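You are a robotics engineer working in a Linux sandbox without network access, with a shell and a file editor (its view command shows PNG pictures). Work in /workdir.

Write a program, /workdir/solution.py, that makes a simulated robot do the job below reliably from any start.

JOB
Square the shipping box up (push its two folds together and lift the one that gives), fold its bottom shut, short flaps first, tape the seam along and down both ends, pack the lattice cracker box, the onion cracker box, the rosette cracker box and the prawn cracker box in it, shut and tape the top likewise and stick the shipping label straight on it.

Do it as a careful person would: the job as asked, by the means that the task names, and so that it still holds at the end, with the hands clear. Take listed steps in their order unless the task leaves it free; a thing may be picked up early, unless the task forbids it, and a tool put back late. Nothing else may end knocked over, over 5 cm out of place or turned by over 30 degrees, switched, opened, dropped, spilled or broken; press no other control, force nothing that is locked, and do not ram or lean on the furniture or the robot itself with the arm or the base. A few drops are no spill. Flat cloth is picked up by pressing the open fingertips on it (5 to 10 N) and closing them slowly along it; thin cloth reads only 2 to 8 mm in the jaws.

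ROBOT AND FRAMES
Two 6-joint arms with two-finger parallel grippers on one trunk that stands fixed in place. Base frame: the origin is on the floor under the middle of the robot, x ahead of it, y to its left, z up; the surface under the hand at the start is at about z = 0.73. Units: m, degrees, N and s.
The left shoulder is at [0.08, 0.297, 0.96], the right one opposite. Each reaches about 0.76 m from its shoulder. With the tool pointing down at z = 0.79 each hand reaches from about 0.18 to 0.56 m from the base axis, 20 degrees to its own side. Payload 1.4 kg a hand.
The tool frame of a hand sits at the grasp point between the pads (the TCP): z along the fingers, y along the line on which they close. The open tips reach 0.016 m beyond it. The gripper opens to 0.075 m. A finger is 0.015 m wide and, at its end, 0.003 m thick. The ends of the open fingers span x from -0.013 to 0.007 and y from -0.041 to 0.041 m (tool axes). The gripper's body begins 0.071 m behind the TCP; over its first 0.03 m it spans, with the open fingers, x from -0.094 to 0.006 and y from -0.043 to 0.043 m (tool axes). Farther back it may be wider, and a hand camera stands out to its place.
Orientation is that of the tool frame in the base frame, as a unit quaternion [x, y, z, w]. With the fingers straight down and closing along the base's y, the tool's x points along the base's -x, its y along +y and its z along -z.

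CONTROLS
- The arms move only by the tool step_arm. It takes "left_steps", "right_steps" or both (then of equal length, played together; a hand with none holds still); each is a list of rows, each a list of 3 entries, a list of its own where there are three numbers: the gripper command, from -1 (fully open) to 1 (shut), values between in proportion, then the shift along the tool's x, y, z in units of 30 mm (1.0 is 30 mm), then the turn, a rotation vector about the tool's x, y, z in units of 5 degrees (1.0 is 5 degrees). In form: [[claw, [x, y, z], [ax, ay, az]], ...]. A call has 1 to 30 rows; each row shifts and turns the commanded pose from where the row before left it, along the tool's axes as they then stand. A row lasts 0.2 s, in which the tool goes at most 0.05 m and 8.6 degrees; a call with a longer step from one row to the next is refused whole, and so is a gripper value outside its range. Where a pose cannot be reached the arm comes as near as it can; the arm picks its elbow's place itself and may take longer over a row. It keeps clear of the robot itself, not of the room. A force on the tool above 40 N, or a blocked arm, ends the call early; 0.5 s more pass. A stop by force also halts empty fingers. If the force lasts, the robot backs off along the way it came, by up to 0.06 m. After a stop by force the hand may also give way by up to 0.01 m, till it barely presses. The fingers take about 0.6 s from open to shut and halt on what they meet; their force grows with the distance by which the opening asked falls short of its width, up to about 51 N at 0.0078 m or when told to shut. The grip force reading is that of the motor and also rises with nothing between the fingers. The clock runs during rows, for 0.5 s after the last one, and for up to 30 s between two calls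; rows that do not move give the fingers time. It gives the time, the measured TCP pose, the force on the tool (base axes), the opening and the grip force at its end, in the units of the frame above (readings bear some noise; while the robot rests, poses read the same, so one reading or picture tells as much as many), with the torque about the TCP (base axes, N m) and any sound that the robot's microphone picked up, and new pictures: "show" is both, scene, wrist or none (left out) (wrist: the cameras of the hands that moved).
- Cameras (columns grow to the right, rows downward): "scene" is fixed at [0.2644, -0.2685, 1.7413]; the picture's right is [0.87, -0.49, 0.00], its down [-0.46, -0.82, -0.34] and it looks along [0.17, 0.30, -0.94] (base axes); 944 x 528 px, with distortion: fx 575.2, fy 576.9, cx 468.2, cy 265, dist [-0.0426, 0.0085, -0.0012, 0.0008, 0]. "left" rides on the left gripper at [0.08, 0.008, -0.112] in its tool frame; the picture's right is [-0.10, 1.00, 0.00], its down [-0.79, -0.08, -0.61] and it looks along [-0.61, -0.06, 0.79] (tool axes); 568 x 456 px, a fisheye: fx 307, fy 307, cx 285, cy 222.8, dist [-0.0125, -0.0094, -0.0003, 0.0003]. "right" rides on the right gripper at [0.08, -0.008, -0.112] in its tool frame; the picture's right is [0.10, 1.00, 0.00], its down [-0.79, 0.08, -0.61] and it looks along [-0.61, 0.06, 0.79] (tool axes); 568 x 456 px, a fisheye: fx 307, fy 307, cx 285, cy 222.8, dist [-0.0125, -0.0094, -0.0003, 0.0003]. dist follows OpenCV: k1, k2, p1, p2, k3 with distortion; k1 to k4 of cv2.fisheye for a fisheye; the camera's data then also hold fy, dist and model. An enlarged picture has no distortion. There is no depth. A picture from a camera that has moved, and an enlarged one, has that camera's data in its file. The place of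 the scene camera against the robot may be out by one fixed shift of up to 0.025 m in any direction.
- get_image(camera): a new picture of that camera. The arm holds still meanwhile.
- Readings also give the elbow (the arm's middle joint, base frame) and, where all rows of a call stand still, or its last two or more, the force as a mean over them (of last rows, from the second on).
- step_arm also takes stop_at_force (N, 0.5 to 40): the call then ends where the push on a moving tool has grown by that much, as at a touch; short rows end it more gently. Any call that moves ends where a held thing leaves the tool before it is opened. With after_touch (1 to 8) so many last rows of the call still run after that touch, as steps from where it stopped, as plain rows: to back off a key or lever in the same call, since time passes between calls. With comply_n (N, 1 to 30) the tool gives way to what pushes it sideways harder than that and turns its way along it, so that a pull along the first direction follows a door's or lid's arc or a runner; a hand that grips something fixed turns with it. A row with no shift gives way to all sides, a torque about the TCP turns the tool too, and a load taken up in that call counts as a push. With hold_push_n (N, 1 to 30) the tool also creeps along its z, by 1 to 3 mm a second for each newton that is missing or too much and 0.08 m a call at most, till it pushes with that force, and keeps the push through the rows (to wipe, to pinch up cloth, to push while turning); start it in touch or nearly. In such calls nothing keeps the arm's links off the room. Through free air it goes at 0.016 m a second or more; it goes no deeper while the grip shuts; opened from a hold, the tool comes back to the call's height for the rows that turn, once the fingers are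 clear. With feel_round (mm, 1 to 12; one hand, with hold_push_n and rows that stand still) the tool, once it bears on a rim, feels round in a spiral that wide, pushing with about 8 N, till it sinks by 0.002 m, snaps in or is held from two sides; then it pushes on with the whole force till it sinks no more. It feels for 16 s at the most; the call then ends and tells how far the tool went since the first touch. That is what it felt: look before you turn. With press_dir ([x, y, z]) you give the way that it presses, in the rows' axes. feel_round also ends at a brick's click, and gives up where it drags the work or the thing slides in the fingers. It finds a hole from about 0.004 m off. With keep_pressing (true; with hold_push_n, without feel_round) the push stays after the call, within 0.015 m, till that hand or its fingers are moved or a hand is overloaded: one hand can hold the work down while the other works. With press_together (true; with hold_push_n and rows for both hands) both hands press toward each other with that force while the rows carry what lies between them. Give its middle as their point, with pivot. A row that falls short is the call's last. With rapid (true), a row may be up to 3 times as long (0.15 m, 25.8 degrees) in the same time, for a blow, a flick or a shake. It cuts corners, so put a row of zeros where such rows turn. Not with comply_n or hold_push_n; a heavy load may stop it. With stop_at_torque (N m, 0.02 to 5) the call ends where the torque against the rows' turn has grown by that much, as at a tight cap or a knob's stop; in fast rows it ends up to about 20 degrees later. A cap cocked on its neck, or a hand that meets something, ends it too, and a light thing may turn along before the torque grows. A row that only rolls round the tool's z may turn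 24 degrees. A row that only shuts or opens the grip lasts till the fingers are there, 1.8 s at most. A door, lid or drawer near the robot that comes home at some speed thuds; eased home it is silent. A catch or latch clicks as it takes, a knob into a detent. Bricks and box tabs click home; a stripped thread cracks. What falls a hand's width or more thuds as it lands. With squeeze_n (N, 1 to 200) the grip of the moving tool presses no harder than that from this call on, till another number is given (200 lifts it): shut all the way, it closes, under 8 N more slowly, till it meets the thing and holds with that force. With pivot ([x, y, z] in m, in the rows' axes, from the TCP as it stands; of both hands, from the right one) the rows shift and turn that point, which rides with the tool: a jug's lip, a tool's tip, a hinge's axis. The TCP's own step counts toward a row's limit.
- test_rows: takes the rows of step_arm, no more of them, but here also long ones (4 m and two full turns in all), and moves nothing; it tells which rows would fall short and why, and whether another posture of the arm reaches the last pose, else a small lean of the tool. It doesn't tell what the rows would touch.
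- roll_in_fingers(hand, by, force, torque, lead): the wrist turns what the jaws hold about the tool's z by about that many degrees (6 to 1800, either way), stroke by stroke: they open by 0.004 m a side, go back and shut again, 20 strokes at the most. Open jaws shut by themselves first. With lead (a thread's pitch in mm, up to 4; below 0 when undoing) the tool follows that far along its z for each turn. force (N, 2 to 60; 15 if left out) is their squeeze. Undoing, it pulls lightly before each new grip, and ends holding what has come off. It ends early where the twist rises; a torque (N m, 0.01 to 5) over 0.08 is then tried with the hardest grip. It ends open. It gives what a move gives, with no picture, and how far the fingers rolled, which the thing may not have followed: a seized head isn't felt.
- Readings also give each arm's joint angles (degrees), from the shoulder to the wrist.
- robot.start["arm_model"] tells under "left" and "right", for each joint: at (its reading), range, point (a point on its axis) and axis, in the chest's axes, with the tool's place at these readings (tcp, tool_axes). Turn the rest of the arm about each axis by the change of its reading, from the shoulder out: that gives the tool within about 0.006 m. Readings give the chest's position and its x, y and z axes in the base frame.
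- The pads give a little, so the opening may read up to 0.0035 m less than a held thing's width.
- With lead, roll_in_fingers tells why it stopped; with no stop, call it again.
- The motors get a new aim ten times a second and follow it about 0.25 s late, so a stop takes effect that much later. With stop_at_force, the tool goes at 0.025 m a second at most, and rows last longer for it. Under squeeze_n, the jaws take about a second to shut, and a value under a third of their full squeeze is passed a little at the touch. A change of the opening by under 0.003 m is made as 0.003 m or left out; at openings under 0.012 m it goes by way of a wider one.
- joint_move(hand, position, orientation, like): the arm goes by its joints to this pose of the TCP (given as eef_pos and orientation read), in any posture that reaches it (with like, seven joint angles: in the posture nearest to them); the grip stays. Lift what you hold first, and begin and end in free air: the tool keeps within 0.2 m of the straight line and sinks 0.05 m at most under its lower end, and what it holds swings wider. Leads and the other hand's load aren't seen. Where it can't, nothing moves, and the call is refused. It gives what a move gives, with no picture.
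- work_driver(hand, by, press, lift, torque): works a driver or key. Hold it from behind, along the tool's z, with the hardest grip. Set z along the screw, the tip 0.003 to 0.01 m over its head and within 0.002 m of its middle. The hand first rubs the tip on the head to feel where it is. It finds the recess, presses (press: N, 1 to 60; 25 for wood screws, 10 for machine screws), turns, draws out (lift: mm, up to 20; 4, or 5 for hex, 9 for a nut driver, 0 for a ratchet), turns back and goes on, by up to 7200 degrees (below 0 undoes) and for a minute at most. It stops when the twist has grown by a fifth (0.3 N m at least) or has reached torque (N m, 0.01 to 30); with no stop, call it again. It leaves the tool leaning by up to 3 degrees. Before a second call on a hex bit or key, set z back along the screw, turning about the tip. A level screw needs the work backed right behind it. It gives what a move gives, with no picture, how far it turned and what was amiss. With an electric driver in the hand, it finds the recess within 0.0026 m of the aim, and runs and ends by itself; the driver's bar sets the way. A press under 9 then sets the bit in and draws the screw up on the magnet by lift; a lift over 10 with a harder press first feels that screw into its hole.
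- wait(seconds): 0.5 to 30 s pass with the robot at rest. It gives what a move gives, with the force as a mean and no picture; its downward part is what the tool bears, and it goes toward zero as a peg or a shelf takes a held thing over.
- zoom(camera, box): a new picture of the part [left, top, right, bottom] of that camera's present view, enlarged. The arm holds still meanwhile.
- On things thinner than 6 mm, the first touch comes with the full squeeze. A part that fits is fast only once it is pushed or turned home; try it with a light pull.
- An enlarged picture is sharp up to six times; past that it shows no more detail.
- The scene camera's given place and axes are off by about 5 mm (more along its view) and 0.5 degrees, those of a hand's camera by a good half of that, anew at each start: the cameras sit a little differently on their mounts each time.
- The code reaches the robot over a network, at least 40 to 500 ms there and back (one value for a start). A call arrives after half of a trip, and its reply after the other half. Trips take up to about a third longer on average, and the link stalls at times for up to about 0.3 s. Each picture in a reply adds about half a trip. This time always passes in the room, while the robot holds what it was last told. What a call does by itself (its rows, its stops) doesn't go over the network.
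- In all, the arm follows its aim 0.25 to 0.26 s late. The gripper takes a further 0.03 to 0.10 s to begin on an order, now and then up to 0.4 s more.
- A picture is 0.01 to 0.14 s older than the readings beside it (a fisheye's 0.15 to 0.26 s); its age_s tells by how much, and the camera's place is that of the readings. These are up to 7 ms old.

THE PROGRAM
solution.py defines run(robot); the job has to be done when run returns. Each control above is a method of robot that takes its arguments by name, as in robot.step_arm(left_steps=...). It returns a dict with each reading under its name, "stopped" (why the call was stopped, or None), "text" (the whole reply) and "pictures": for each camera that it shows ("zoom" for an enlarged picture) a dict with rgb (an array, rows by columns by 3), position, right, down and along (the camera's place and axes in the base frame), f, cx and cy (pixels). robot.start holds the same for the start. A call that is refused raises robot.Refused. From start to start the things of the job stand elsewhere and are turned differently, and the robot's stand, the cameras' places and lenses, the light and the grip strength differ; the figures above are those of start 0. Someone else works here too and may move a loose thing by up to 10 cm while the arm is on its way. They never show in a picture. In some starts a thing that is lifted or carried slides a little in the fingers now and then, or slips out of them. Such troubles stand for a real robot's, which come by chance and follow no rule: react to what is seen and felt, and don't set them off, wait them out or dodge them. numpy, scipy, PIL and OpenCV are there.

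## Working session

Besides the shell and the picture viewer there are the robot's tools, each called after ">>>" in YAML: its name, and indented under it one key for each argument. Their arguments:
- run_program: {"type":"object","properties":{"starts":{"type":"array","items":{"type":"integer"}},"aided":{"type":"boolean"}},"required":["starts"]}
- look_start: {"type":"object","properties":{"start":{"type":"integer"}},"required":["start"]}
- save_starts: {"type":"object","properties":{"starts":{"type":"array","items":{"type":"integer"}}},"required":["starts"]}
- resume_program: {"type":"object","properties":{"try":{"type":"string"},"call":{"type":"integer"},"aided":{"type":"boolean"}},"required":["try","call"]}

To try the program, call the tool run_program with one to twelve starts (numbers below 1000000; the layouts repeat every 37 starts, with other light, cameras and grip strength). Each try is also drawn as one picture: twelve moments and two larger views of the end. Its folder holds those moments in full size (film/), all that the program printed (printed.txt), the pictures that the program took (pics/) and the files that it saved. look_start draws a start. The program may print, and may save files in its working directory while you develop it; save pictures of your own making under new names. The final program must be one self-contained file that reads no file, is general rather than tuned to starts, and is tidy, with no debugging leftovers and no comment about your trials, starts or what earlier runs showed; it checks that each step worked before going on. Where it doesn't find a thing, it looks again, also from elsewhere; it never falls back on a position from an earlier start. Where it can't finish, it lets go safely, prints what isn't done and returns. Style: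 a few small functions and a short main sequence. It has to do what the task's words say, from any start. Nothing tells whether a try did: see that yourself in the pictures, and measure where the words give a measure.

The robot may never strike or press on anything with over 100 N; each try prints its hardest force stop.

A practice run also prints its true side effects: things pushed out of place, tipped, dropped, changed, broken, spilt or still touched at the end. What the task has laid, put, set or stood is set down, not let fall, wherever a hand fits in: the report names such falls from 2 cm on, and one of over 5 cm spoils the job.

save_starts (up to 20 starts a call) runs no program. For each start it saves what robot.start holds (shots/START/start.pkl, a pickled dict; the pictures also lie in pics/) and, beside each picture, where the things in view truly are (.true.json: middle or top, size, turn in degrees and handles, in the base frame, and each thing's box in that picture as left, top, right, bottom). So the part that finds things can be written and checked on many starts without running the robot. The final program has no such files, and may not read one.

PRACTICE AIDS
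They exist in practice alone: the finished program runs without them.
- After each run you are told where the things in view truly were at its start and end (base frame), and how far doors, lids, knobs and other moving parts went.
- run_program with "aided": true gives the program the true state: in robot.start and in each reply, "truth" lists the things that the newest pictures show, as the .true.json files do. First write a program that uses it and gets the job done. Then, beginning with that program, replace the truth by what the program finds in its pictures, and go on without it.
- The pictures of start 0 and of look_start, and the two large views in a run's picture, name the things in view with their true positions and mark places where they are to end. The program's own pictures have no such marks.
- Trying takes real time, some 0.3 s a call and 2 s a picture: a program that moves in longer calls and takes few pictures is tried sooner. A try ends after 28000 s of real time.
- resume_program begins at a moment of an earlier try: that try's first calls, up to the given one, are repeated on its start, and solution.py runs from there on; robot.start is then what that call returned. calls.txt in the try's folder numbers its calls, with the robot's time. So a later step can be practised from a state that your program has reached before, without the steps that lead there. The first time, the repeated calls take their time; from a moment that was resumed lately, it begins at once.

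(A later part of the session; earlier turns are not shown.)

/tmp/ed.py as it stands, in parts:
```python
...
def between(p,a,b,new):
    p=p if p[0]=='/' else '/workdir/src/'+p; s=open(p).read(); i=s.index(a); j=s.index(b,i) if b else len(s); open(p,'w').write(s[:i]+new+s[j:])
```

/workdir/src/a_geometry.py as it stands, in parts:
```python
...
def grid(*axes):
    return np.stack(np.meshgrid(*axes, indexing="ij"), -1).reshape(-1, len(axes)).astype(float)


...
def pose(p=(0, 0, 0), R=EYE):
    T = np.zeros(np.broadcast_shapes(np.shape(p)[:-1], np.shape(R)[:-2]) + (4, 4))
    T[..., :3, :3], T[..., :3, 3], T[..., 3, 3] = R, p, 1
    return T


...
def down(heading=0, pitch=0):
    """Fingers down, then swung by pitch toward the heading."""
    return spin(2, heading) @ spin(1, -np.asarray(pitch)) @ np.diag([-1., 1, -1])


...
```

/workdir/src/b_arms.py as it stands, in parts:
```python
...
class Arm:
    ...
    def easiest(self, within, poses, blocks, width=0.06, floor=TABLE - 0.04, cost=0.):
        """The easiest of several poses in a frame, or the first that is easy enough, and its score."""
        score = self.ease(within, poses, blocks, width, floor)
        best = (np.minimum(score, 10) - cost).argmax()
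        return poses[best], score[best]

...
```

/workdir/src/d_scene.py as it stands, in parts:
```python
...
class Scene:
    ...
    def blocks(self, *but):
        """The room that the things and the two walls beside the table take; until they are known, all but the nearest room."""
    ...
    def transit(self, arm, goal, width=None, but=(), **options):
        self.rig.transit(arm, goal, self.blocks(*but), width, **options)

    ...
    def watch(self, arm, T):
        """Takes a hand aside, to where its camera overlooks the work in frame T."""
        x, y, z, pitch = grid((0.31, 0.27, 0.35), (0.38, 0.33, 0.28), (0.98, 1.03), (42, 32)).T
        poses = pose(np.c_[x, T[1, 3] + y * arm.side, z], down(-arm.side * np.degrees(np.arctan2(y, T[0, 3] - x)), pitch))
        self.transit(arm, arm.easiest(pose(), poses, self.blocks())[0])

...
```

```bash
cd /workdir; cat src/j_pack.py src/k_label.py src/x_main.py src/y_dev.py src/z_main.py; cat dev/b.sh dev/l.sh
```

```text
# ---------------------------------------------------------------- packing

SLOTS = ((1, -0.027), (-1, -0.027), (1, 0.011), (-1, 0.011))


def packing_station(box):
    left, right = box.rig.arms
    goals = [(right, flap_grip(-1, -1)), (right, raised(flap_grip(-1, -1), 0.03)), (left, in_box(0.045, 0, 0.178))]
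    goals += [(left, in_box(0.058, 0.045 * side, z, 9 * side)) for side in (1, -1) for z in (-0.027, 0.08)]
    return Station(box.scene, UPRIGHT, (0.44, -0.02, -80), range(-14, 36, 7), goals)


def stow(box, name, side, z):
    """Lets the cracker box in the left hand down along a long wall at the right end; returns whether it got there."""
    scene, rig, left = box.scene, box.rig, box.rig.left

    def go(x, y, height, lean=0, tries=1, **options):
        rig.settle({left: in_box(x, side * y, height, side * lean)}, box.T, tries, **options)

    for _ in range(3):
        scene.transit(left, box.T @ in_box(0.045, 0, 0.178), speed=0.025)
        if not still_held(scene, left, name):
            return False
        if box.look(0.015, 1, 3) < 0.02:
            break
    go(0.045, 0, 0.135, tries=2)
    go(0.058, 0, 0.13, tries=2, tolerance=0.003)
    go(0.058, 0.02, z + 0.075, 8, learn=0.3)
    go(0.058, 0.046, z + 0.05, 10, 2, slack=0.025)
    go(0.058, 0.044, z + 0.012, 8, 2, slack=0.025)
    go(0.058, 0.042, z - 0.003, 6, learn=0.3, speed=0.007)
    left.carry(None)
    rig.grip(left, 0.063)
    rig.go({left: [in_box(0.058, 0.04 * side, z + 0.04, 8 * side), in_box(0.055, 0.02 * side, 0.09), in_box(0.05, 0, 0.175)]}, box.T, speed=0.02)
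    return True


def pack(box):
    scene, left, waiting = box.scene, box.rig.left, list(CRACKERS)
    for _ in range(20):
        grip, score, name = max(((*readiness(scene, name), name) for name in waiting), key=lambda choice: choice[1])
        if score < 1:
            clear_away(scene, min(waiting, key=lambda name: length((scene.at[name][:3, 3] - left.axis))))
        elif take(scene, left, name, grip) and stow(box, name, *SLOTS[-len(waiting)]):
            waiting.remove(name)
        if not waiting:
            scene.watch(left, box.T)
            return box.look(0.015, 1, 3)
    raise Trouble("the %s cracker box could not be packed" % waiting[0])


# ---------------------------------------------------------------- the label

LABEL_Y = 0.027


def laying(roll):
    """The hand's poses that lay the hanging label on the box, and that back away from it."""
    return np.array([pose((x, LABEL_Y, 0.049 + z), flat_hand(pitch, roll)) for x, z, pitch in (
        (-0.03, 0.085, 72), (-0.032, 0.065, 74), (-0.043, 0.045, 78), (-0.052, 0.025, 80), (-0.056, 0.014, 80),
        (-0.085, 0.014, 80), (-0.1, 0.03, 72))])


def on_label(x, z):
    return tip_at((x, LABEL_Y, 0.049 + z), down(90, 40), STRAIGHT_EDGE)


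def label_in(scene, T, reach):
    """Looks for the label about a frame; returns its spot in that frame, if it shows."""
    fit = Fit(lambda x: moved(T @ level(x, 0), sheet(0, 0, 0.057, 0.038)), ["label"], np.zeros(3), (reach, reach, 500 * reach),
              scene.views(T[:3, 3]), reach, 0.008)
    return fit.x if fit.share > 0.55 else None


def take_label(scene):
    """Pinches the end of the label that stands out from its feeder and peels it off; returns the hand's roll."""
    rig, left = scene.rig, scene.rig.left
    for _ in range(4):
        pitch, roll = grid((72, 64), (1, -1)).T
        grips = pose((-0.057, 0, 0.004), flat_hand(pitch, roll))
        ease = [left.ease(scene.at["label"], T, scene.blocks("label"), 0.03) for T in (grips, shifted(grips, -0.05 * X), raised(grips, 0.1))]
        best = (np.minimum(np.min(ease, 0), 8) + roll).argmax()
        grip = grips[best]
        scene.transit(left, scene.at["label"] @ shifted(grip, (-0.05, 0, 0.01)), 0.03)
        if scene.recheck("label") > 0.02:
            continue
        L = scene.at["label"]
        rig.settle({left: shifted(grip, -0.04 * X)}, L, 3, 0.002)
        rig.settle({left: grip}, L, 3, 0.002)
        rig.grip(left, 0, 4, squeeze_n=200)
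        rig.go({left: [shifted(grip, d) for d in ((0, 0, 0.01), (0.005, 0, 0.025), (0.01, 0, 0.05), (0, 0, 0.1))]}, L, 0.3, speed=0.006)
        left.carry([[0, 0, 0.06, 0.05]])
        return roll[best]
    raise Trouble("the label does not stay in place")


def stick_label(box):
    scene, rig, (left, right) = box.scene, box.rig, box.rig.arms
    scene.watch(right, box.T)
    way = laying(take_label(scene))
    for _ in range(3):
        scene.transit(left, box.T @ raised(way[0], 0.02), speed=0.02)
        if box.look(0.015, 1, 1) < 0.02:
            break
    B = box.T
    left.carry(None)
    for T in way[:5]:
        rig.settle({left: T}, B, tolerance=0.003)
    scene.transit(right, B @ on_label(0.025, 0.05), 0.03)
    rig.settle({right: on_label(0.025, 0.02)}, B)
    rig.go({right: (on_label(0.025, 0), -8 * Z)}, B, 0.5, touching=[right], speed=0.008)
    rig.grip(left, 0.012)
    rig.go({left: list(way[5:])}, B, 0.3, speed=0.006)
    scene.park(left)
    for x in (0.04, 0, -0.04):
        rig.go({right: (on_label(x, 0), -7 * Z)}, B, 0.5, touching=[right], speed=0.008)
    rig.go({right: [right.pose, raised(right.pose, 0.05)]}, speed=0.015)
    scene.watch(right, B)
    box.look(0.015, 1, 1)
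    spot = label_in(scene, box.T @ pose((0, LABEL_Y, LID)), 0.015)
    check(spot is not None and abs(spot[2]) < 8, "the label does not lie straight on the box")


# ---------------------------------------------------------------- the job

def make_room(box):
    """Moves the things that are in the way of the work, or that the left hand cannot reach."""
    scene, rig = box.scene, box.rig
    stations = [opening_station(box), standing_station(box), turning_station(box), packing_station(box)]
    stations += [short_flap_station(box, arm) for arm in rig.arms] + [taping_station(box, z) for z in (STANDING, UPRIGHT)]
    if readiness(scene, "gun")[1] < 3:
        clear_away(scene, "gun")
    for station in stations:
        ideal, best = station.best(LOOSE)
        hindering = LOOSE if station.best()[1] < min(7, best - 2) else ()
        for name in sorted(hindering, key=lambda name: -length((scene.at[name] - ideal)[:3, 3])):
            others = tuple(other for other in hindering if other != name)
            hindering = others if station.best(others)[1] >= min(7, best - 2) else hindering
        for name in hindering:
            clear_away(scene, name)
    for name in CRACKERS:
        alone = copy.copy(scene)
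        alone.at, alone.box = {key: T for key, T in scene.at.items() if key == name or key not in CRACKERS}, None
        if slanted(alone, rig.left, name, scene.at[name], CRACKER_GRIPS)[1].max() < 1:
            clear_away(scene, name)


def tidy_up(box):
    scene = box.scene
    scene.park(box.rig.left)
    for _ in range(3):
        if apart(scene.at["gun"], scene.home["gun"]) > 0.025:
            move(scene, "gun", scene.home["gun"][None], 0)
    scene.park(box.rig.right)


STEPS = (make_room, unfold, stand_up, fold_short_flaps, fold_long_flaps, tape_seam, turn_over, pack,
         fold_short_flaps, fold_long_flaps, tape_seam, stick_label, tidy_up)


def run(robot):
    scene = Scene(Rig(robot))
    scene.survey()
    box = Box(scene, scene.at.pop("flat") @ LYING, 2)
    for step in STEPS:
        step(box)
import builtins, pickle, time as _time, traceback, io, glob, re
np.set_printoptions(precision=3, suppress=True, linewidth=220)
_log = open("log.txt", "w")
def log(*a, **k):
    builtins.print(*a, **k, file=_log); _log.flush()
TRUTH = {}
class Spy:
    def __init__(s, robot):
        s.r, s.start, s.Refused, s.t = robot, robot.start, robot.Refused, 0; s.note(robot.start); SPY[:] = [s]
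    def note(s, r):
        for t in r.get("truth", []): TRUTH[t["name"]] = dict(t, when=s.r._n)
        s.t = r.get("time", s.t); s.last = r if "left_contact_force" in r else getattr(s, "last", None)
        if r.get("stopped"): log(" STOP", s.r._n - 1, r["stopped"][8:(400 if "TEXT" in TRACE else 70)], end="")
        if r.get("heard") and not MUTE: log(" <%s>" % re.sub("[^a-z]+", " ", str(r["heard"])).strip()[:24], end="")
        for l in r["text"].split("\n"):
            if "out of reach" in l: log(" SHORT", s.r._n - 1, l[:1], l[l.find("("):][:90].replace("the ", ""), end="")
        return r
    def __getattr__(s, name):
        return lambda **k: s.note(getattr(s.r, name)(**k))
SPY = []
def now(): return "#%d" % (SPY[0].r._n - 1)
def fresh(name):
    t = TRUTH.get(name); return t if t and t["when"] >= SPY[0].r._n - 3 else None
def true_spot(name):
    if name == "flat":
        i = TRUTH.get("shipping box inside"); return i and np.r_[(np.array(i["top"]) + 0.08 * toward(i["yaw"]) + 0.045 * toward(i["yaw"] + 90))[:2], i["yaw"]]
    t = TRUTH.get(dict(label="shipping label", gun="red tape gun").get(name, name + " cracker box"))
    if not t: return None
    if name == "gun": return np.r_[(np.array(t["centre"]) + spin(2, t["yaw"]) @ [-0.0934, -0.017, 0])[:2], t["yaw"]]
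    return np.r_[t["centre"][:2], t["yaw"] + 90 * (name == "label")]
def off(name, T):
    t = true_spot(name)
    if t is None: return sp(T) if name != "leaflet" else ""
    d = spot_of(T) - t; return "%.0f,%.0f/%.0f" % (d[0] * 1000, d[1] * 1000, wrapped(d[2]))
def ints(v): return ",".join("-" if x is None else "%.0f" % x for x in v)
def sp(T): s = spot_of(T); return "(%.3f,%.3f,%.0f)" % tuple(s)
def true_box(empty=True):
    """true frame in the bottom-up convention (or top-up), shear, upper angles"""
    w = [t["now"] if n != "back" else 180 - t["now"] for n in ("left", "right", "back") for t in [fresh("shipping box %s wall" % n)] if t]
    sh = w[0] if w else 90; F = carton(sh); P, Q, ang = [], [], [None] * 4
    for k, n in enumerate(("left", "right", "front", "back")):
        t = fresh("shipping box %s wall" % n) or (n == "front" and fresh("shipping box"))
        if t: P.append(F[3 * k, 0]); Q.append(t["centre"])
        for j, end in ((1, "bottom"), (2, "top")):
            t = fresh("shipping box %s %s flap" % (n, end))
            if t:
                P.append(F[3 * k + j, 0] - F[3 * k + j, 2]); Q.append(t["pivot"])
                if (j == 1) == empty: ang[k if empty or k > 1 else 1 - k] = t["now"]
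    if len(P) < 3 or np.linalg.svd(P - np.mean(P, 0))[1][1] < 0.01: return None, sh, ang
    P, Q = np.array(P), np.array(Q); R = Rotation.align_vectors(Q - Q.mean(0), P - P.mean(0))[0].as_matrix()
    T = pose(Q.mean(0) - R @ P.mean(0), R)
    return (T, sh, ang) if empty else (T @ pose(R=spin(1, 180)), 180 - sh, ang)
def box_truth(box, ref=None):
    T, sh, ang = true_box(box.empty); out = "T%.0f[%s]" % (sh, ints(ang))
    if T is None: return out
    if ref is None: d = difference(box.T, T); return out + " e%s/%.0f" % (ints(d[3:] * 1000), d[2])
    D = inverse(ref) @ T; return out + " @%s/%s" % (ints(D[:3, 3] * 1000), ints(difference(D, pose())[:3])) + (" P%s th%.0f" % (" ".join(ints(place(inverse(T) @ a.pose, a.tip) * 1000) for a in box.rig.arms), np.degrees(np.arccos(T[2, 2]))) if "PTS" in TRACE else "")
TRACE = set(); _go = Rig.go
def go(s, goals, within=pose(), *a, **k):
    st = [f for f in traceback.extract_stack() if f.name not in ("go", "settle", "<listcomp>")][-1:]; st = [f for f in st if f.name in TRACE]
    if not st: return _go(s, goals, within, *a, **k)
    e = _go(s, goals, within, *a, **dict(k, show="scene")); out = ""
    for arm, way in goals.items():
        T = goal_in(within, way[-1] if isinstance(way, list) else way)[0]; R = within[:3, :3]
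        out += " %s%s f%s" % (arm.name[0], ints((place(arm.pose, arm.tip) - place(T, arm.tip)) @ R * 1000), ints(np.array(SPY[0].last[arm.name + "_contact_force"]) @ R))
    if len(s.right.held) > 2: out += gun_truth(s.right, within)
    log("\n ", now(), "L%d" % st[-1].lineno, out, box_truth(BOX[0], within), end=""); return e
def gun_truth(arm, B):
    t = fresh("red tape gun"); G = arm.pose @ inverse(arm.grip); out = " R%s" % ints(place(inverse(B) @ G, ROLLER) * 1000 - 1000 * LID * Z)
    if t and t["when"] == SPY[0].r._n:
        out += " G%s %s" % (ints((np.array(t["centre"]) - place(G, np.array([0.0934, 0.017, 0]))) @ B[:3, :3] * 1000), {k: v for k, v in t.items() if k not in ("name", "centre", "size", "when")} if "RAW" in TRACE else "")
    return out
Rig.go = go; BOX = []
class _P(pickle.Pickler):
    def persistent_id(s, o):
        if isinstance(o, Spy): return "robot"
        if isinstance(o, type) and globals().get(o.__name__) is o: return o.__name__
def _make(cls): return cls.__new__(cls)
def save(scene, tag):
    objs = dict(scene=scene, rig=scene.rig, left=scene.rig.left, right=scene.rig.right, box=scene.box)
    def enc(v):
        for k, o in objs.items():
            if o is not None and v is o: return "@" + k
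        return type(v)(map(enc, v)) if isinstance(v, (tuple, list)) else v
    n = SPY[0].r._n - 1
    pickle.dump(dict({k: {a: enc(v) for a, v in vars(o).items() if a != "robot"} for k, o in objs.items() if o}, t=SPY[0].t), open(f"state_{tag}.pkl", "wb"))
    log(f"\n== {tag} {STEPS[tag % 13].__name__} #{n} t={SPY[0].t:.0f}", end="")
def restore(robot, data):
    objs = {k: _make(c) for k, c in dict(scene=Scene, rig=Rig, left=Arm, right=Arm, box=Box).items() if k in data}
    def dec(v):
        return objs[v[1:]] if isinstance(v, str) and v[:1] == "@" else type(v)(map(dec, v)) if isinstance(v, (tuple, list)) else v
    for k, o in objs.items(): vars(o).update({a: dec(v) for a, v in data[k].items()})
    objs["scene"].form = {n: THINGS[n] if n == "gun" else f for n, f in objs["scene"].form.items()}
    objs["rig"].robot = Spy(robot); return objs["scene"]
_find = Scene.find
def find(s, name, views, spots=None):
    before = dict(s.at); ok = _find(s, name, views, spots); log("", name[:3], ok and off(name, s.at[name]), end=";"); FINDS.append(0)
    pickle.dump(dict(name=name, at=before, after=s.at.get(name), ok=ok, spots=None if spots is None else np.float16(spots), true=true_spot(name), views=dumped(views)), open("find_%s_%d.pkl" % (now()[1:], len(FINDS)), "wb"))
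    return ok
FINDS = []
def dumped(views): return [(v.T, v.spread, np.packbits(v.free > 0.5), v.tag) for v in views]
Scene.find = find
_Fit = Fit.__init__
def _init(s, *a, **k): _Fit(s, *a, **k); LAST[:] = [s]
LAST = []; Fit.__init__ = _init
_look = Box.look; _fit = Box.fit; SH = []
def fit(s, views, *a): r = _fit(s, views, *a); SH.append((r, views, LAST[0])); return r
def tcp_shifts(rig, fit):
    out = ""
    for v, n in zip(fit.views, fit.nudges):
        for a in rig.arms:
            if v.tag[1] == a.name: p = place(inverse(a.mount), 0 * X); out += " %s%s" % (a.name[0], ints((place(nudged(v.T, n), p) - place(v.T, p)) * 1000))
    return out
Box.fit = fit
def look(s, *a, **k):
    guess = copy.copy(s); name = traceback.extract_stack()[-2].name; ok = False; SH.clear()
    try: d = _look(s, *a, **k); ok = True; return d
    finally:
        log("\n", now(), name[:9], sp(s.T), "mv%.0f" % (length(s.T[:3, 3] - guess.T[:3, 3]) * 1000), "%.0f[%s]" % (s.shear, ints(s.upper)), "/".join("%.0f" % (100 * r[0]) for r in SH), box_truth(s) + tcp_shifts(s.rig, max(SH, key=lambda r: r[0])[2]), "" if ok else "FAILED", end="")
        pickle.dump(dict(T=guess.T, shear=guess.shear, upper=guess.upper, lower=guess.lower, a=a, k=k, truth={n: t for n in TRUTH for t in [fresh(n)] if t},
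                         views=dumped(SH[0][1])), open("look_%s.pkl" % now()[1:], "wb"))
Box.look = look
_view = Scene.view
def view(s, arm=None, *a, **k):
    v = _view(s, arm, *a, **k); name = arm.name if arm else "scene"; v.tag = (int(v.picture["rgb"][::7, ::7].sum()), name, s.tone.get(name, 0.)); return v
_send = Rig.send
def send(s, ways, options):
    stopped = _send(s, ways, options); row = int(re.search(r"row (\d+)", stopped).group(1)) - 1 if stopped and "row" in stopped else -1
    for arm, way in ways.items():
        d = difference(way[min(row, len(way) - 1)], arm.reading)
        if length(d[3:]) > 0.11 or stopped: log(" [%s gap%.0f/%.0f q%s f%.0f]" % (arm.name[0], length(d[3:]) * 1000, length(d[:3]), ints(arm.ik(way[min(row, len(way) - 1)]) - arm.ik(arm.reading)), length(np.array(SPY[0].last[arm.name + "_contact_force"]))), end="")
    return stopped
Rig.send = send
Scene.view = view
_best = Station.best
def best(s, *a, **k):
    T, score = _best(s, *a, **k)
    if traceback.extract_stack()[-2].name != "make_room": log(" spot", sp(T), "%.0f" % score, end="")
    return T, score
Station.best = best
_take, _put = take, put
def take(scene, arm, name, grip):
    log("\n", now(), "take", arm.name[0], name[:3], "%.0f" % slanted(scene, arm, name, scene.at[name], grip[None])[1][0], end=""); r = _take(scene, arm, name, grip); log(" w%.0f" % (arm.width * 1000), r, end=""); return r
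def put(scene, arm, name, T):
    log("\n", now(), "put", name[:3], sp(T), end=""); return _put(scene, arm, name, T)
_regard = regard_gun
def regard_gun(scene):
    r = _regard(scene); d = difference(scene.rig.right.grip, TAPING_GRIP); log(" inhand %.0f %s %.0f" % (d[1], ints(d[3:] * 1000), 100 * LAST[0].share), end=""); return r
_roll = Strip.roll
def roll(s, *a, **k):
    n = len(s.rig.heard); MUTE[:] = [1]; r = _roll(s, *a, **k); MUTE.clear(); h = "".join(w[0].upper() for w in re.findall("rip|snap|thud", s.rig.heard[n:]))
    log(" %.0f,%.0f%s" % (r[0] * 1000, r[2] * 1000, h), end=""); return r
Strip.roll = roll; MUTE = []
_label_in = label_in
def label_in(scene, T, reach):
    r = _label_in(scene, T, reach); t = fresh("shipping label"); log("\n", now(), "label_in", r, "%.2f" % LAST[0].share, t and (ints(place(inverse(T), np.array(t["centre"])) * 1000), "%.0f" % wrapped(t["yaw"] + 90 - heading_of(T), 180)), end=""); return r

def run(robot):
    try:
        if RESUME:
            states = [pickle.load(open(f, "rb")) for r in RESUME[0].split(",") for f in glob.glob("/workdir/runs/%s_start*/state_%d.pkl" % (r, RESUME[1]))]
            scene = restore(robot, min(states, key=lambda d: sum(length(d[h]["reading"][:3, 3] - robot.start[h + "_eef_pos"]) for h in ("left", "right")) + abs(d["t"] - robot.start["time"]) * 1e-4)); first = RESUME[1]
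        else:
            scene = Scene(Rig(Spy(robot))); scene.survey(); log("\n", *[n[:3] + " " + off(n, T) + ";" for n, T in scene.at.items()], end="")
            Box(scene, scene.at.pop("flat") @ LYING, 2); first = 0
        BOX[:] = [scene.box]
        for i in range(first, LAST_STEP + 1):
            save(scene, i); STEPS[i](scene.box)
        save(scene, LAST_STEP + 1)
    except Exception as e:
        log("\n", now(), "EXC", repr(e), *["%s:%d" % (f.name, f.lineno) for f in traceback.extract_tb(e.__traceback__)[1:]]); scene.view()
    log()
#!/bin/bash
# b.sh LAST_STEP [RUN FIRST_STEP]: dev build
cd /workdir/src; { cat [a-x]_*.py y_dev.py; echo "LAST_STEP = $1"; if [ -n "$2" ]; then echo "RESUME = ('$2', $3)"; else echo "RESUME = None"; fi; echo "TRACE.update('$TRACE'.split())"; [ -n "$EXTRA" ] && cat $EXTRA; cat z_main.py; } > ../solution.py; python3 -c "import ast;ast.parse(open('../solution.py').read())"
if [ -n "$2" ]; then python3 - "$2" "$3" <<'P'
import sys,glob,pickle
for r in sys.argv[1].split(','):
  for f in sorted(glob.glob(f'/workdir/runs/{r}_start*/state_{sys.argv[2]}.pkl')):
    t=pickle.load(open(f,'rb'))['t']; d=f.rsplit('/',1)[0]
    L=[(abs(float(l.split()[1])-t),int(l.split()[0])) for l in open(d+'/calls.txt') if l.split()[0].isdigit()]
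    print(d.split('/')[-1],'call',min(L)[1],end='; ')
print()
P
fi
#!/bin/bash
# l.sh RUN [tail lines] [starts]
cd /workdir/runs; r=$1; n=${2:-12}; shift; shift
for d in ${r}_start*; do s=${d#*start}; if [ $# -gt 0 ] && [[ ! " $* " =~ " $s " ]]; then continue; fi; echo "--- $s"; tail -n $n $d/log.txt | cut -c1-${W:-230}; done
```

```bash
cd /tmp; cat ed.py; cat dry.py; cat p1.py
```

```text
def sub(p,*pairs):
    p=p if p[0]=='/' else '/workdir/src/'+p; s=open(p).read()
    for a,b in pairs:
        assert a in s,(p,a); s=s.replace(a,b)
    open(p,'w').write(s)
def between(p,a,b,new):
    p=p if p[0]=='/' else '/workdir/src/'+p; s=open(p).read(); i=s.index(a); j=s.index(b,i) if b else len(s); open(p,'w').write(s[:i]+new+s[j:])
# dry run: ideal arms, perfect vision; reports low joint margins / clearances per call site
exec(open('/tmp/p1.py').read())
import traceback
OUT=[]; SEEN={}
def site():
    st=[f for f in traceback.extract_stack() if f.filename=='<string>' and f.name not in('go','settle','transit','play','send','park','grip','roll','hover','<module>','job','dgo','dtransit','site','note','dbest','main','close_and_tape','push','dcheck')]
    return '>'.join(f.name for f in st[-2:])+':%d'%st[-1].lineno if st else ''
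def note(kind,v):
    k=(site(),kind); SEEN[k]=min(SEEN.get(k,99),v)
_go=Rig.go; _push=Arm.pushing
def dplay(s,ways,**o):
    for arm,way in ways.items():
        arm.aim=arm.sent=way[-1]; arm.q=arm.ik(way[-1]); st=site()
        arm.width=arm.jaws if arm.jaws>0 else W[0] if len(arm.held)>1 or any(f.name=='take' and f.filename!='<string>' for f in traceback.extract_stack()) else 0.002
        s.heard+=' rip'
def dgo(s,goals,within=pose(),learn=0.,slack=0.04,touching=(),**o):
    ways={}
    for arm,way in goals.items():
        way=[goal_in(within,g) for g in(way if isinstance(way,list) else[way])]; ways[arm]=[T for T,f in way]
        m=[float(arm.margin(T,f)) for T,f in way]; T,f=way[int(np.argmin(m))]; q=arm.pushing(T,f)
        note(arm.name[0]+'J%d'%(np.minimum(q-LIMITS[0],LIMITS[1]-q).argmin()+1),min(m))
    dplay(s,ways)
    for arm in ways:
        note(arm.name[0]+'x',5+500*float(arm.clearance(np.array(ways[arm]),SC[0].blocks('box','flat','label' if 'label' in site() else '',*(LOOSE if 'take:' in site() or 'put:' in site() else ())),floor=0.6).min()))
    c,r=s.left.spheres(); note('arms',5+500*float((length(c[:,None]-s.right.spheres()[0])-s.right.spheres()[1]-r[:,None]).min()))
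    return 0.
Rig.play=dplay; Rig.go=dgo
_tr=Rig.transit
def dtransit(s,arm,goal,blocks,width=None,speed=0.04):
    arm.jaws=arm.jaws if width is None else width
    way=arm.route(goal,blocks,s.other(arm).spheres()) if ROUTE else [goal]
    note(arm.name[0]+'T',5+500*float(arm.clearance(np.array(way),blocks,arm.jaws).min())); s.go({arm:way})
Rig.transit=dtransit
Box.look=lambda s,*a,**k:0.; Scene.recheck=lambda s,n:0.; Scene.survey=lambda s:[s.park(a) for a in s.rig.arms]
_best=Station.best
def dbest(*a,**k):
    T,sc=_best(*a,**k)
    if 'make_room' not in site() and (sc<7 or '-v' in sys.argv): OUT.append('%s(%.2f,%.2f,%.0f)=%.0f'%(site().split('>')[-1][:6],*spot_of(T),sc))
    return T,sc
Station.best=dbest
_take,_put=take,put; W=[0]
def take(s,arm,name,g):
    W[0]=0.022 if name=='gun' else 0.053; sc=slanted(s,arm,name,s.at[name],g[None])[1][0]
    if sc<3 or 'move' in site(): OUT.append('%s:%s=%.0f'%(arm.name[0],name[:3],sc))
    return _take(s,arm,name,g)
def put(s,arm,name,T):
    g=arm.grip
    if 'move' in site(): OUT.append('>(%.2f,%.2f,%.0f)=%.0f'%(*spot_of(T),slanted(s,arm,name,T,g[None])[1][0]))
    return _put(s,arm,name,T)
def dcheck(c,m):
    if not c and not any(w in m for w in('slipped from','stay square','fell flat')): raise Trouble(m)
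check=dcheck
regard_gun=lambda s:True
label_in=lambda *a:np.zeros(3)
_pr=prise
def prise(box):
    F=box.T@inverse(LYING); box.T,box.shear=F@PRISED,25
ROUTE='-r' in sys.argv; SC=[]
for n in [int(a) for a in sys.argv[1:] if a[0]!='-']:
    s=mk(n); SC[:]=[s]; OUT.clear(); SEEN.clear(); t=time.time(); end='ok'
    try:
        s.survey(); s.home=dict(s.at); step=None; box=Box(s,s.at.pop('flat')@LYING,2)
        for step in STEPS: step(box)
    except Trouble as e: end=f'TROUBLE {step.__name__}: {e}'
    print(n,end,'%.0fs'%(time.time()-t),' '.join(OUT)); print('   ','; '.join(f'{k[0]} {k[1]} {v:.0f}' for k,v in SEEN.items() if v<2))
exec(open('/tmp/h2.py').read())
LAY=pickle.load(open('/tmp/layouts.pkl','rb')); LAY[31]['table']=np.array([0.357,-0.38,-45]); LAY[31]['leaflet']=np.array([0.44,-0.53,-45]); LAY[36]['leaflet']=np.array([0.55,-0.42,-41])
for n,(x,y,a) in {6:(0.037,-0.524,-14),21:(0.076,-0.527,-23),28:(0.155,-0.478,-41),31:(0.108,-0.497,-45)}.items(): LAY[n]['gun']=np.r_[(np.array([x,y,0])+spin(2,a)@[-0.0934,-0.017,0])[:2],a]
def mk(n):
    s=Scene(Rig(Fake(n))); s.at={k:level(v,THINGS[k][1]) for k,v in LAY[n].items()}; return s
```

```bash
cd /tmp; cat > e1.py <<'E'
from ed import *
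between('d_scene.py','    def watch(self','    def look_around','''    def watch(self, arm, T):
        """Takes a hand aside, to where its camera overlooks the work in frame T."""
        x, y, z, pitch = grid((0.31, 0.27, 0.35, 0.22, 0.17), (0.38, 0.33, 0.28, 0.22, 0.16), (0.98, 1.03), (42, 32, 22)).T
        poses = pose(np.c_[x, T[1, 3] + y * arm.side, z], down(-arm.side * np.degrees(np.arctan2(y, T[0, 3] - x)), pitch))
        cost = 150 * np.maximum(0.34 - np.hypot(y, T[0, 3] - x), 0) + (42 - pitch) / 10
        self.transit(arm, arm.easiest(pose(), poses, self.blocks(), cost=cost)[0])

''')
E
python3 e1.py; python3 dry.py 6 23 25 0 31
```

```text
6 ok 8s l:oni=8 >(0.52,0.20,0)=8 l:ros=5 >(0.55,0.10,150)=8 slide:(0.39,-0.30,-116)=-10 l:pra=6 >(0.52,0.20,180)=8 fold_l(0.38,-0.16,-46)=2
    fold_short_flaps>watch:957 rJ4 -1; fold_short_flaps>square:1578 rJ6 -23; fold_short_flaps>square:1580 rJ6 -0; fold_short_flaps>square:1582 rJ6 -0; fold_short_flaps>square:1583 rJ6 -9; fold_short_flaps>take:1390 rJ4 1; fold_short_flaps>leave:1406 rJ4 1; fold_long_flaps>watch:957 rJ4 -0; fold_long_flaps>carry:1422 lJ4 -4; tape>along_seam:1805 arms -10; tape>along_seam:1809 arms -7; tape>down_left_end:1816 arms -8; tape>down_left_end:1820 arms 1; tape>down_left_end:1821 arms -7; tape>lift_off:1709 lJ4 -12; tape_seam>watch:957 rJ4 -0; roll_over>watch:957 rJ6 -3; turn_over>watch:957 rJ6 -7; stick_label:2044 lJ4 -1
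23 ok 6s r:gun=5 >(0.00,-0.65,-30)=8 l:ros=5 >(0.65,0.15,-30)=8 slide:(0.40,-0.29,-122)=2 fold_l(0.42,-0.16,-46)=6 r:gun=8 >(0.10,-0.49,-8)=5
    fold_short_flaps>square:1578 rJ6 -9; roll_over>watch:957 rJ6 -0; turn_over>watch:957 rJ6 0
25 ok 3s r:gun=8 >(0.48,-0.60,40)=8 l:pra=1 r:gun=8 >(0.60,-0.48,10)=5
    fold_short_flaps>square:1578 rJ6 2; tape>along_seam:1798 lJ3 -6; tape>along_seam:1809 arms 0; tape>lift_off:1709 lJ3 -10
0 ok 6s r:gun=8 >(0.35,-0.60,30)=8 l:lat=2 l:ros=2 l:oni=8 >(0.35,0.33,-150)=8 l:pra=8 >(0.32,0.33,90)=8 r:gun=8 >(0.34,-0.47,12)=8
    fold_short_flaps>square:1578 rJ6 -2; fold_short_flaps>take:1390 rJ4 -1; fold_short_flaps>leave:1406 rJ4 -1
31 ok 6s r:gun=-7 >(0.00,-0.72,-30)=8 slide:(0.39,-0.28,-116)=-8 l:lat=3 fold_l(0.39,-0.16,-46)=3 r:gun=8 >(0.03,-0.44,-45)=-7
    move>take:1183 rT -1; move>take:1183 rx -1; move>take:1189 rx -1; move>take:1190 rx -1; move>take:1200 rx -10; move>put:1234 rT -9; move>put:1234 rx -9; move>put:1235 rx -2; move>put:1237 rx -1; move>put:1239 rx -1; move>put:1241 rx -1; stand_up:1560 lx -2; fold_short_flaps>watch:957 rJ4 -0; fold_short_flaps>square:1578 rJ6 -21; fold_short_flaps>square:1583 rJ6 -7; fold_long_flaps>watch:957 rJ4 -0; fold_long_flaps>carry:1422 lJ4 -0; tape_seam>watch:957 rJ4 -0; turn_over>roll_over:1899 rJ6 1; roll_over>watch:957 rJ6 -3; turn_over>watch:957 rJ4 1; stick_label:2044 lJ4 1
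```

```bash
cd /workdir; dev/b.sh 6 105 5
```

```text
105_start74 call 283; 105_start75 call 293; 105_start77 call 286; 105_start79 call 289; 105_start81 call 283; 105_start82 call 290; 105_start85 call 337; 
```

>>> resume_program:
  try: "105_start81"
  call: 283
  aided: true

```text
start 81: the program ran to its end; ended at 861 s after 195 calls; force stops 0; side effects: order gun is still touched; picture: runs/109_start81/film.png
truly, at the start (base frame, m): shipping box middle [0.463, -0.044, 0.732], turned -126.0 degrees; lattice cracker box middle [0.281, 0.165, 0.749], turned 89.0 degrees; shipping box inside top [0.427, -0.017, 0.813], turned -126.0 degrees; onion cracker box middle [0.279, 0.308, 0.749], turned 77.0 degrees; rosette cracker box middle [0.432, 0.175, 0.749], turned -72.0 degrees; prawn cracker box middle [0.408, 0.31, 0.749], turned -113.0 degrees; shipping label middle [0.552, 0.202, 0.805], turned -100.0 degrees; shipping box back bottom flap middle [0.296, -0.12, 0.741], turned to 0.0 degrees (shut 90.0, open 0.0); shipping box front bottom flap middle [0.389, 0.01, 0.732], turned to 0.0 degrees (shut 90.0, open 0.0); shipping box left bottom flap middle [0.41, 0.032, 0.738], turned to 0.0 degrees (shut 90.0, open 0.0); shipping box right bottom flap middle [0.282, -0.147, 0.735], turned to -0.0 degrees (shut 90.0, open 0.0); shipping box back wall middle [0.37, -0.173, 0.741], turned to 178.0 degrees (shut 90.0, open 0.0); shipping box left wall middle [0.481, -0.019, 0.738], turned to 2.0 degrees (shut 90.0, open 0.0); label feeder middle [0.577, 0.198, 0.767], turned -100.0 degrees; shipping box back top flap middle [0.444, -0.227, 0.741], turned to 0.0 degrees (shut 90.0, open 0.0); shipping box front top flap middle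 [0.538, -0.097, 0.732], turned to 0.0 degrees (shut 90.0, open 0.0)
truly, at the end (base frame, m): shipping box middle [0.479, -0.199, 0.861], turned -28.0 degrees; lattice cracker box middle [0.281, 0.165, 0.749], turned 89.0 degrees; shipping box inside top [0.517, -0.127, 0.906], turned -28.0 degrees; onion cracker box middle [0.279, 0.308, 0.749], turned 77.0 degrees; rosette cracker box middle [0.432, 0.175, 0.749], turned -72.0 degrees; prawn cracker box middle [0.408, 0.31, 0.749], turned -113.0 degrees; shipping label middle [0.552, 0.202, 0.805], turned -100.0 degrees; red tape gun middle [0.624, -0.203, 1.267], turned 9.0 degrees; label feeder middle [0.577, 0.198, 0.767], turned -100.0 degrees; shipping box left wall middle [0.417, -0.074, 0.861], turned to 91.3 degrees (shut 90.0, open 0.0); shipping box left bottom flap middle [0.453, -0.092, 0.908], turned to 90.0 degrees (shut 90.0, open 0.0); shipping box left top flap middle [0.416, -0.074, 0.774], turned to -0.5 degrees (shut 90.0, open 0.0); shipping box back wall middle [0.552, -0.053, 0.861], turned to 88.7 degrees (shut 90.0, open 0.0); shipping box right bottom flap middle [0.578, -0.16, 0.908], turned to 90.2 degrees (shut 90.0, open 0.0); shipping box back bottom flap middle [0.533, -0.089, 0.912], turned to 90.2 degrees (shut 90.0, open 0.0); shipping box front bottom flap middle [0.498, -0.163, 0.912], turned to 90.3 degrees (shut 90.0, open 0.0)
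truly, parts that move: shipping box back bottom flap turns from 90 (shut) to 0 (open) degrees: 0 at the start, -5.2 to 90.3 on the way, 90.2 at the end; shipping box front bottom flap turns from 90 (shut) to 0 (open) degrees: 0 at the start, -3.6 to 90.3 on the way, 90.3 at the end; shipping box left bottom flap turns from 90 (shut) to 0 (open) degrees: 0 at the start, -1.4 to 163.1 on the way, 90 at the end; shipping box right bottom flap turns from 90 (shut) to 0 (open) degrees: -0 at the start, -0 to 150.1 on the way, 90.2 at the end; shipping box back wall turns from 90 (shut) to 0 (open) degrees: 178 at the start, 72.2 to 178 on the way, 88.7 at the end; shipping box left wall turns from 90 (shut) to 0 (open) degrees: 2 at the start, 2 to 107.8 on the way, 91.3 at the end; shipping box back top flap turns from 90 (shut) to 0 (open) degrees: 0 at the start, -1.3 to 4.9 on the way, -1.3 at the end; shipping box front top flap turns from 90 (shut) to 0 (open) degrees: 0 at the start, -4.6 to 6.8 on the way, -2.2 at the end
```

```bash
cd /workdir; W=900 dev/l.sh 109 40
```

```text
--- 81

== 5 tape_seam #0 t=473
 #0 take r gun 8 gun 11,4/0; w22 True inhand 6 -3,-0,-3 89 inhand 6 -4,-0,-3 88 85,16 98,38 150,146 118,-23R 71,26R 79,24 95,32 101,52 <rip> 65,11R 65,11 49,10R 20,10R -19,8R -49,7R -78,5R -91,6 -100,7 -112,6 -129,-4 -118,-14R -117,-23 -117,-46 -110,-58S -154,-58 -159,44 inhand 6 -4,0,-4 90
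 #64 tape_seam (0.517,-0.116,-27) mv13 91[90,90,86,85] 81/70 T91[90,-,-,90] e2,6,-0/0 l-0,-1,2 
 #73 tape_seam (0.520,-0.119,-27) mv4 90[90,90,88,88] 72 T91[90,90,90,90] e5,4,-0/1 l1,-1,2  inhand 5 -4,0,-5 89 101,16 120,90 104,254 90,28 98,52 96,93 128,85 120,142 inhand 6 -8,0,-5 90
 #98 tape_seam (0.517,-0.117,-27) mv3 91[90,90,85,85] 79/68 T91[90,90,90,90] e3,7,-0/1 l-0,-2,1 
 #106 tape_seam (0.520,-0.119,-27) mv4 90[90,90,87,87] 72 T91[90,90,90,90] e6,5,-0/1 l1,-1,2  inhand 6 -8,0,-5 88 98,16 120,105 97,265 99,51 98,62 98,103 126,94 115,157 inhand 6 -8,0,-5 89
 #131 tape_seam (0.518,-0.118,-28) mv3 91[90,90,85,84] 79/71 T91[90,90,90,90] e3,6,-0/0 l-0,-3,1 
 #140 tape_seam (0.520,-0.120,-27) mv3 90[90,90,88,87] 72 T91[90,90,90,90] e5,4,-0/1 l1,-1,2  inhand 8 -8,-0,-5 93 88,16 102,57 117,227 81,13R 84,20 93,72 123,-24R 121,105S inhand 8 -8,-0,-6 91
 #165 tape_seam (0.517,-0.119,-28) mv3 91[90,90,85,84] 80/71 T91[90,90,90,90] e2,7,-0/0 l-0,-3,1 
 #174 tape_seam (0.520,-0.122,-27) mv4 91[90,90,90,89] 77 T91[90,90,90,90] e5,4,-0/0 l1,-1,2  inhand 8 -8,-0,-6 93 86,17 95,45 115,231 80,13R 91,43 94,73 116,11 120,114S
 #194 EXC Trouble('the tape does not hold the seam') tape_seam:1870
```

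```bash
cd /workdir; sed -n 1,60p runs/109_start81/calls.txt | cut -c1-200 | sed -n 14,40p; cat /tmp/h2.py
```

```text
14 29.8 s step_arm
15 31.0 s step_arm
16 31.3 s get_image
17 38.0 s step_arm
18 39.2 s step_arm
19 39.6 s get_image
20 40.1 s get_image
21 43.4 s step_arm
22 44.6 s step_arm
23 44.9 s get_image
24 48.4 s step_arm
25 49.6 s step_arm
26 49.9 s get_image
27 50.3 s get_image
28 53.7 s step_arm
29 59.3 s step_arm
30 60.5 s step_arm
31 60.9 s get_image
32 61.3 s get_image
33 64.7 s step_arm
34 65.9 s step_arm
35 66.2 s get_image
36 69.5 s step_arm
37 70.7 s step_arm
38 71.0 s get_image
39 71.5 s get_image
40 77.8 s step_arm
import os,sys,glob,json,pickle,time; os.chdir('/tmp')
from PIL import Image
exec(''.join(open(f).read() for f in sorted(glob.glob('/workdir/src/[a-x]_*.py'))))
np.set_printoptions(precision=3,suppress=True,linewidth=200)
def tile(ims,cols,w,out='/workdir/pics/a.png'):
    ims=[cv2.resize(i,(w,int(i.shape[0]*w/i.shape[1])),interpolation=cv2.INTER_AREA) for i in ims]; h=max(i.shape[0] for i in ims); o=np.zeros((h*-(-len(ims)//cols),w*cols,3),np.uint8)
    for k,i in enumerate(ims): o[k//cols*h:k//cols*h+len(i),k%cols*w:k%cols*w+w]=i
    Image.fromarray(o).save(out)
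def loadpic(f):
    p=json.load(open(f[:-4]+'.json')); p['rgb']=np.array(Image.open(f).convert('RGB')); p['dist']=np.array(p.get('dist',[0]*5)); return p
def draw(view,fits=(),r=1):
    im=np.ascontiguousarray(view.picture['rgb']).copy(); im[view.free<0.5]=im[view.free<0.5]//2+np.array([0,0,60],np.uint8)
    for f in fits:
        for e in f.edges():
            if e.view is view:
                for (u,v),o in zip(e.uv,e.outline): cv2.circle(im,(int(round(u)),int(round(v))),r,(255,0,0) if o else (0,255,255),-1)
    return im
class Fake:
    class Refused(Exception): pass
    def __init__(s,n): s.start=pickle.load(open(f'/workdir/shots/{n}/start.pkl','rb'))
    def get_image(s,camera): return s.start
    def step_arm(s,**k):
        for h in('left','right'):
            if h+'_steps' in k:
                T=pose(s.start[h+'_eef_pos'],Rotation.from_quat(s.start[h+'_orientation']).as_matrix())
                for g,d,w in k[h+'_steps']: T=T@pose(np.array(d)*0.03,Rotation.from_rotvec(np.array(w)*5,degrees=True).as_matrix())
                s.start[h+'_eef_pos']=T[:3,3]; s.start[h+'_orientation']=Rotation.from_matrix(T[:3,:3]).as_quat(); s.start[h+'_grip_width']=(1-g)*0.0375
        return s.start
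HS={}
def hashed(d):
    if d not in HS: HS[d]={int(np.array(Image.open(g).convert('RGB'))[::7,::7].sum()):g for g in glob.glob(d+'/pics/*.png')}
    return HS[d]
def undump(d,views):
    out=[]
    for T,spread,free,(n,name,tone) in views:
        f=hashed(d)[n]
        v=View(loadpic(f),T,(1,1),tone); v.spread=spread; v.free=np.unpackbits(free)[:v.free.size].reshape(v.free.shape).astype(np.float32); v.file=f; out.append(v)
    return out
```

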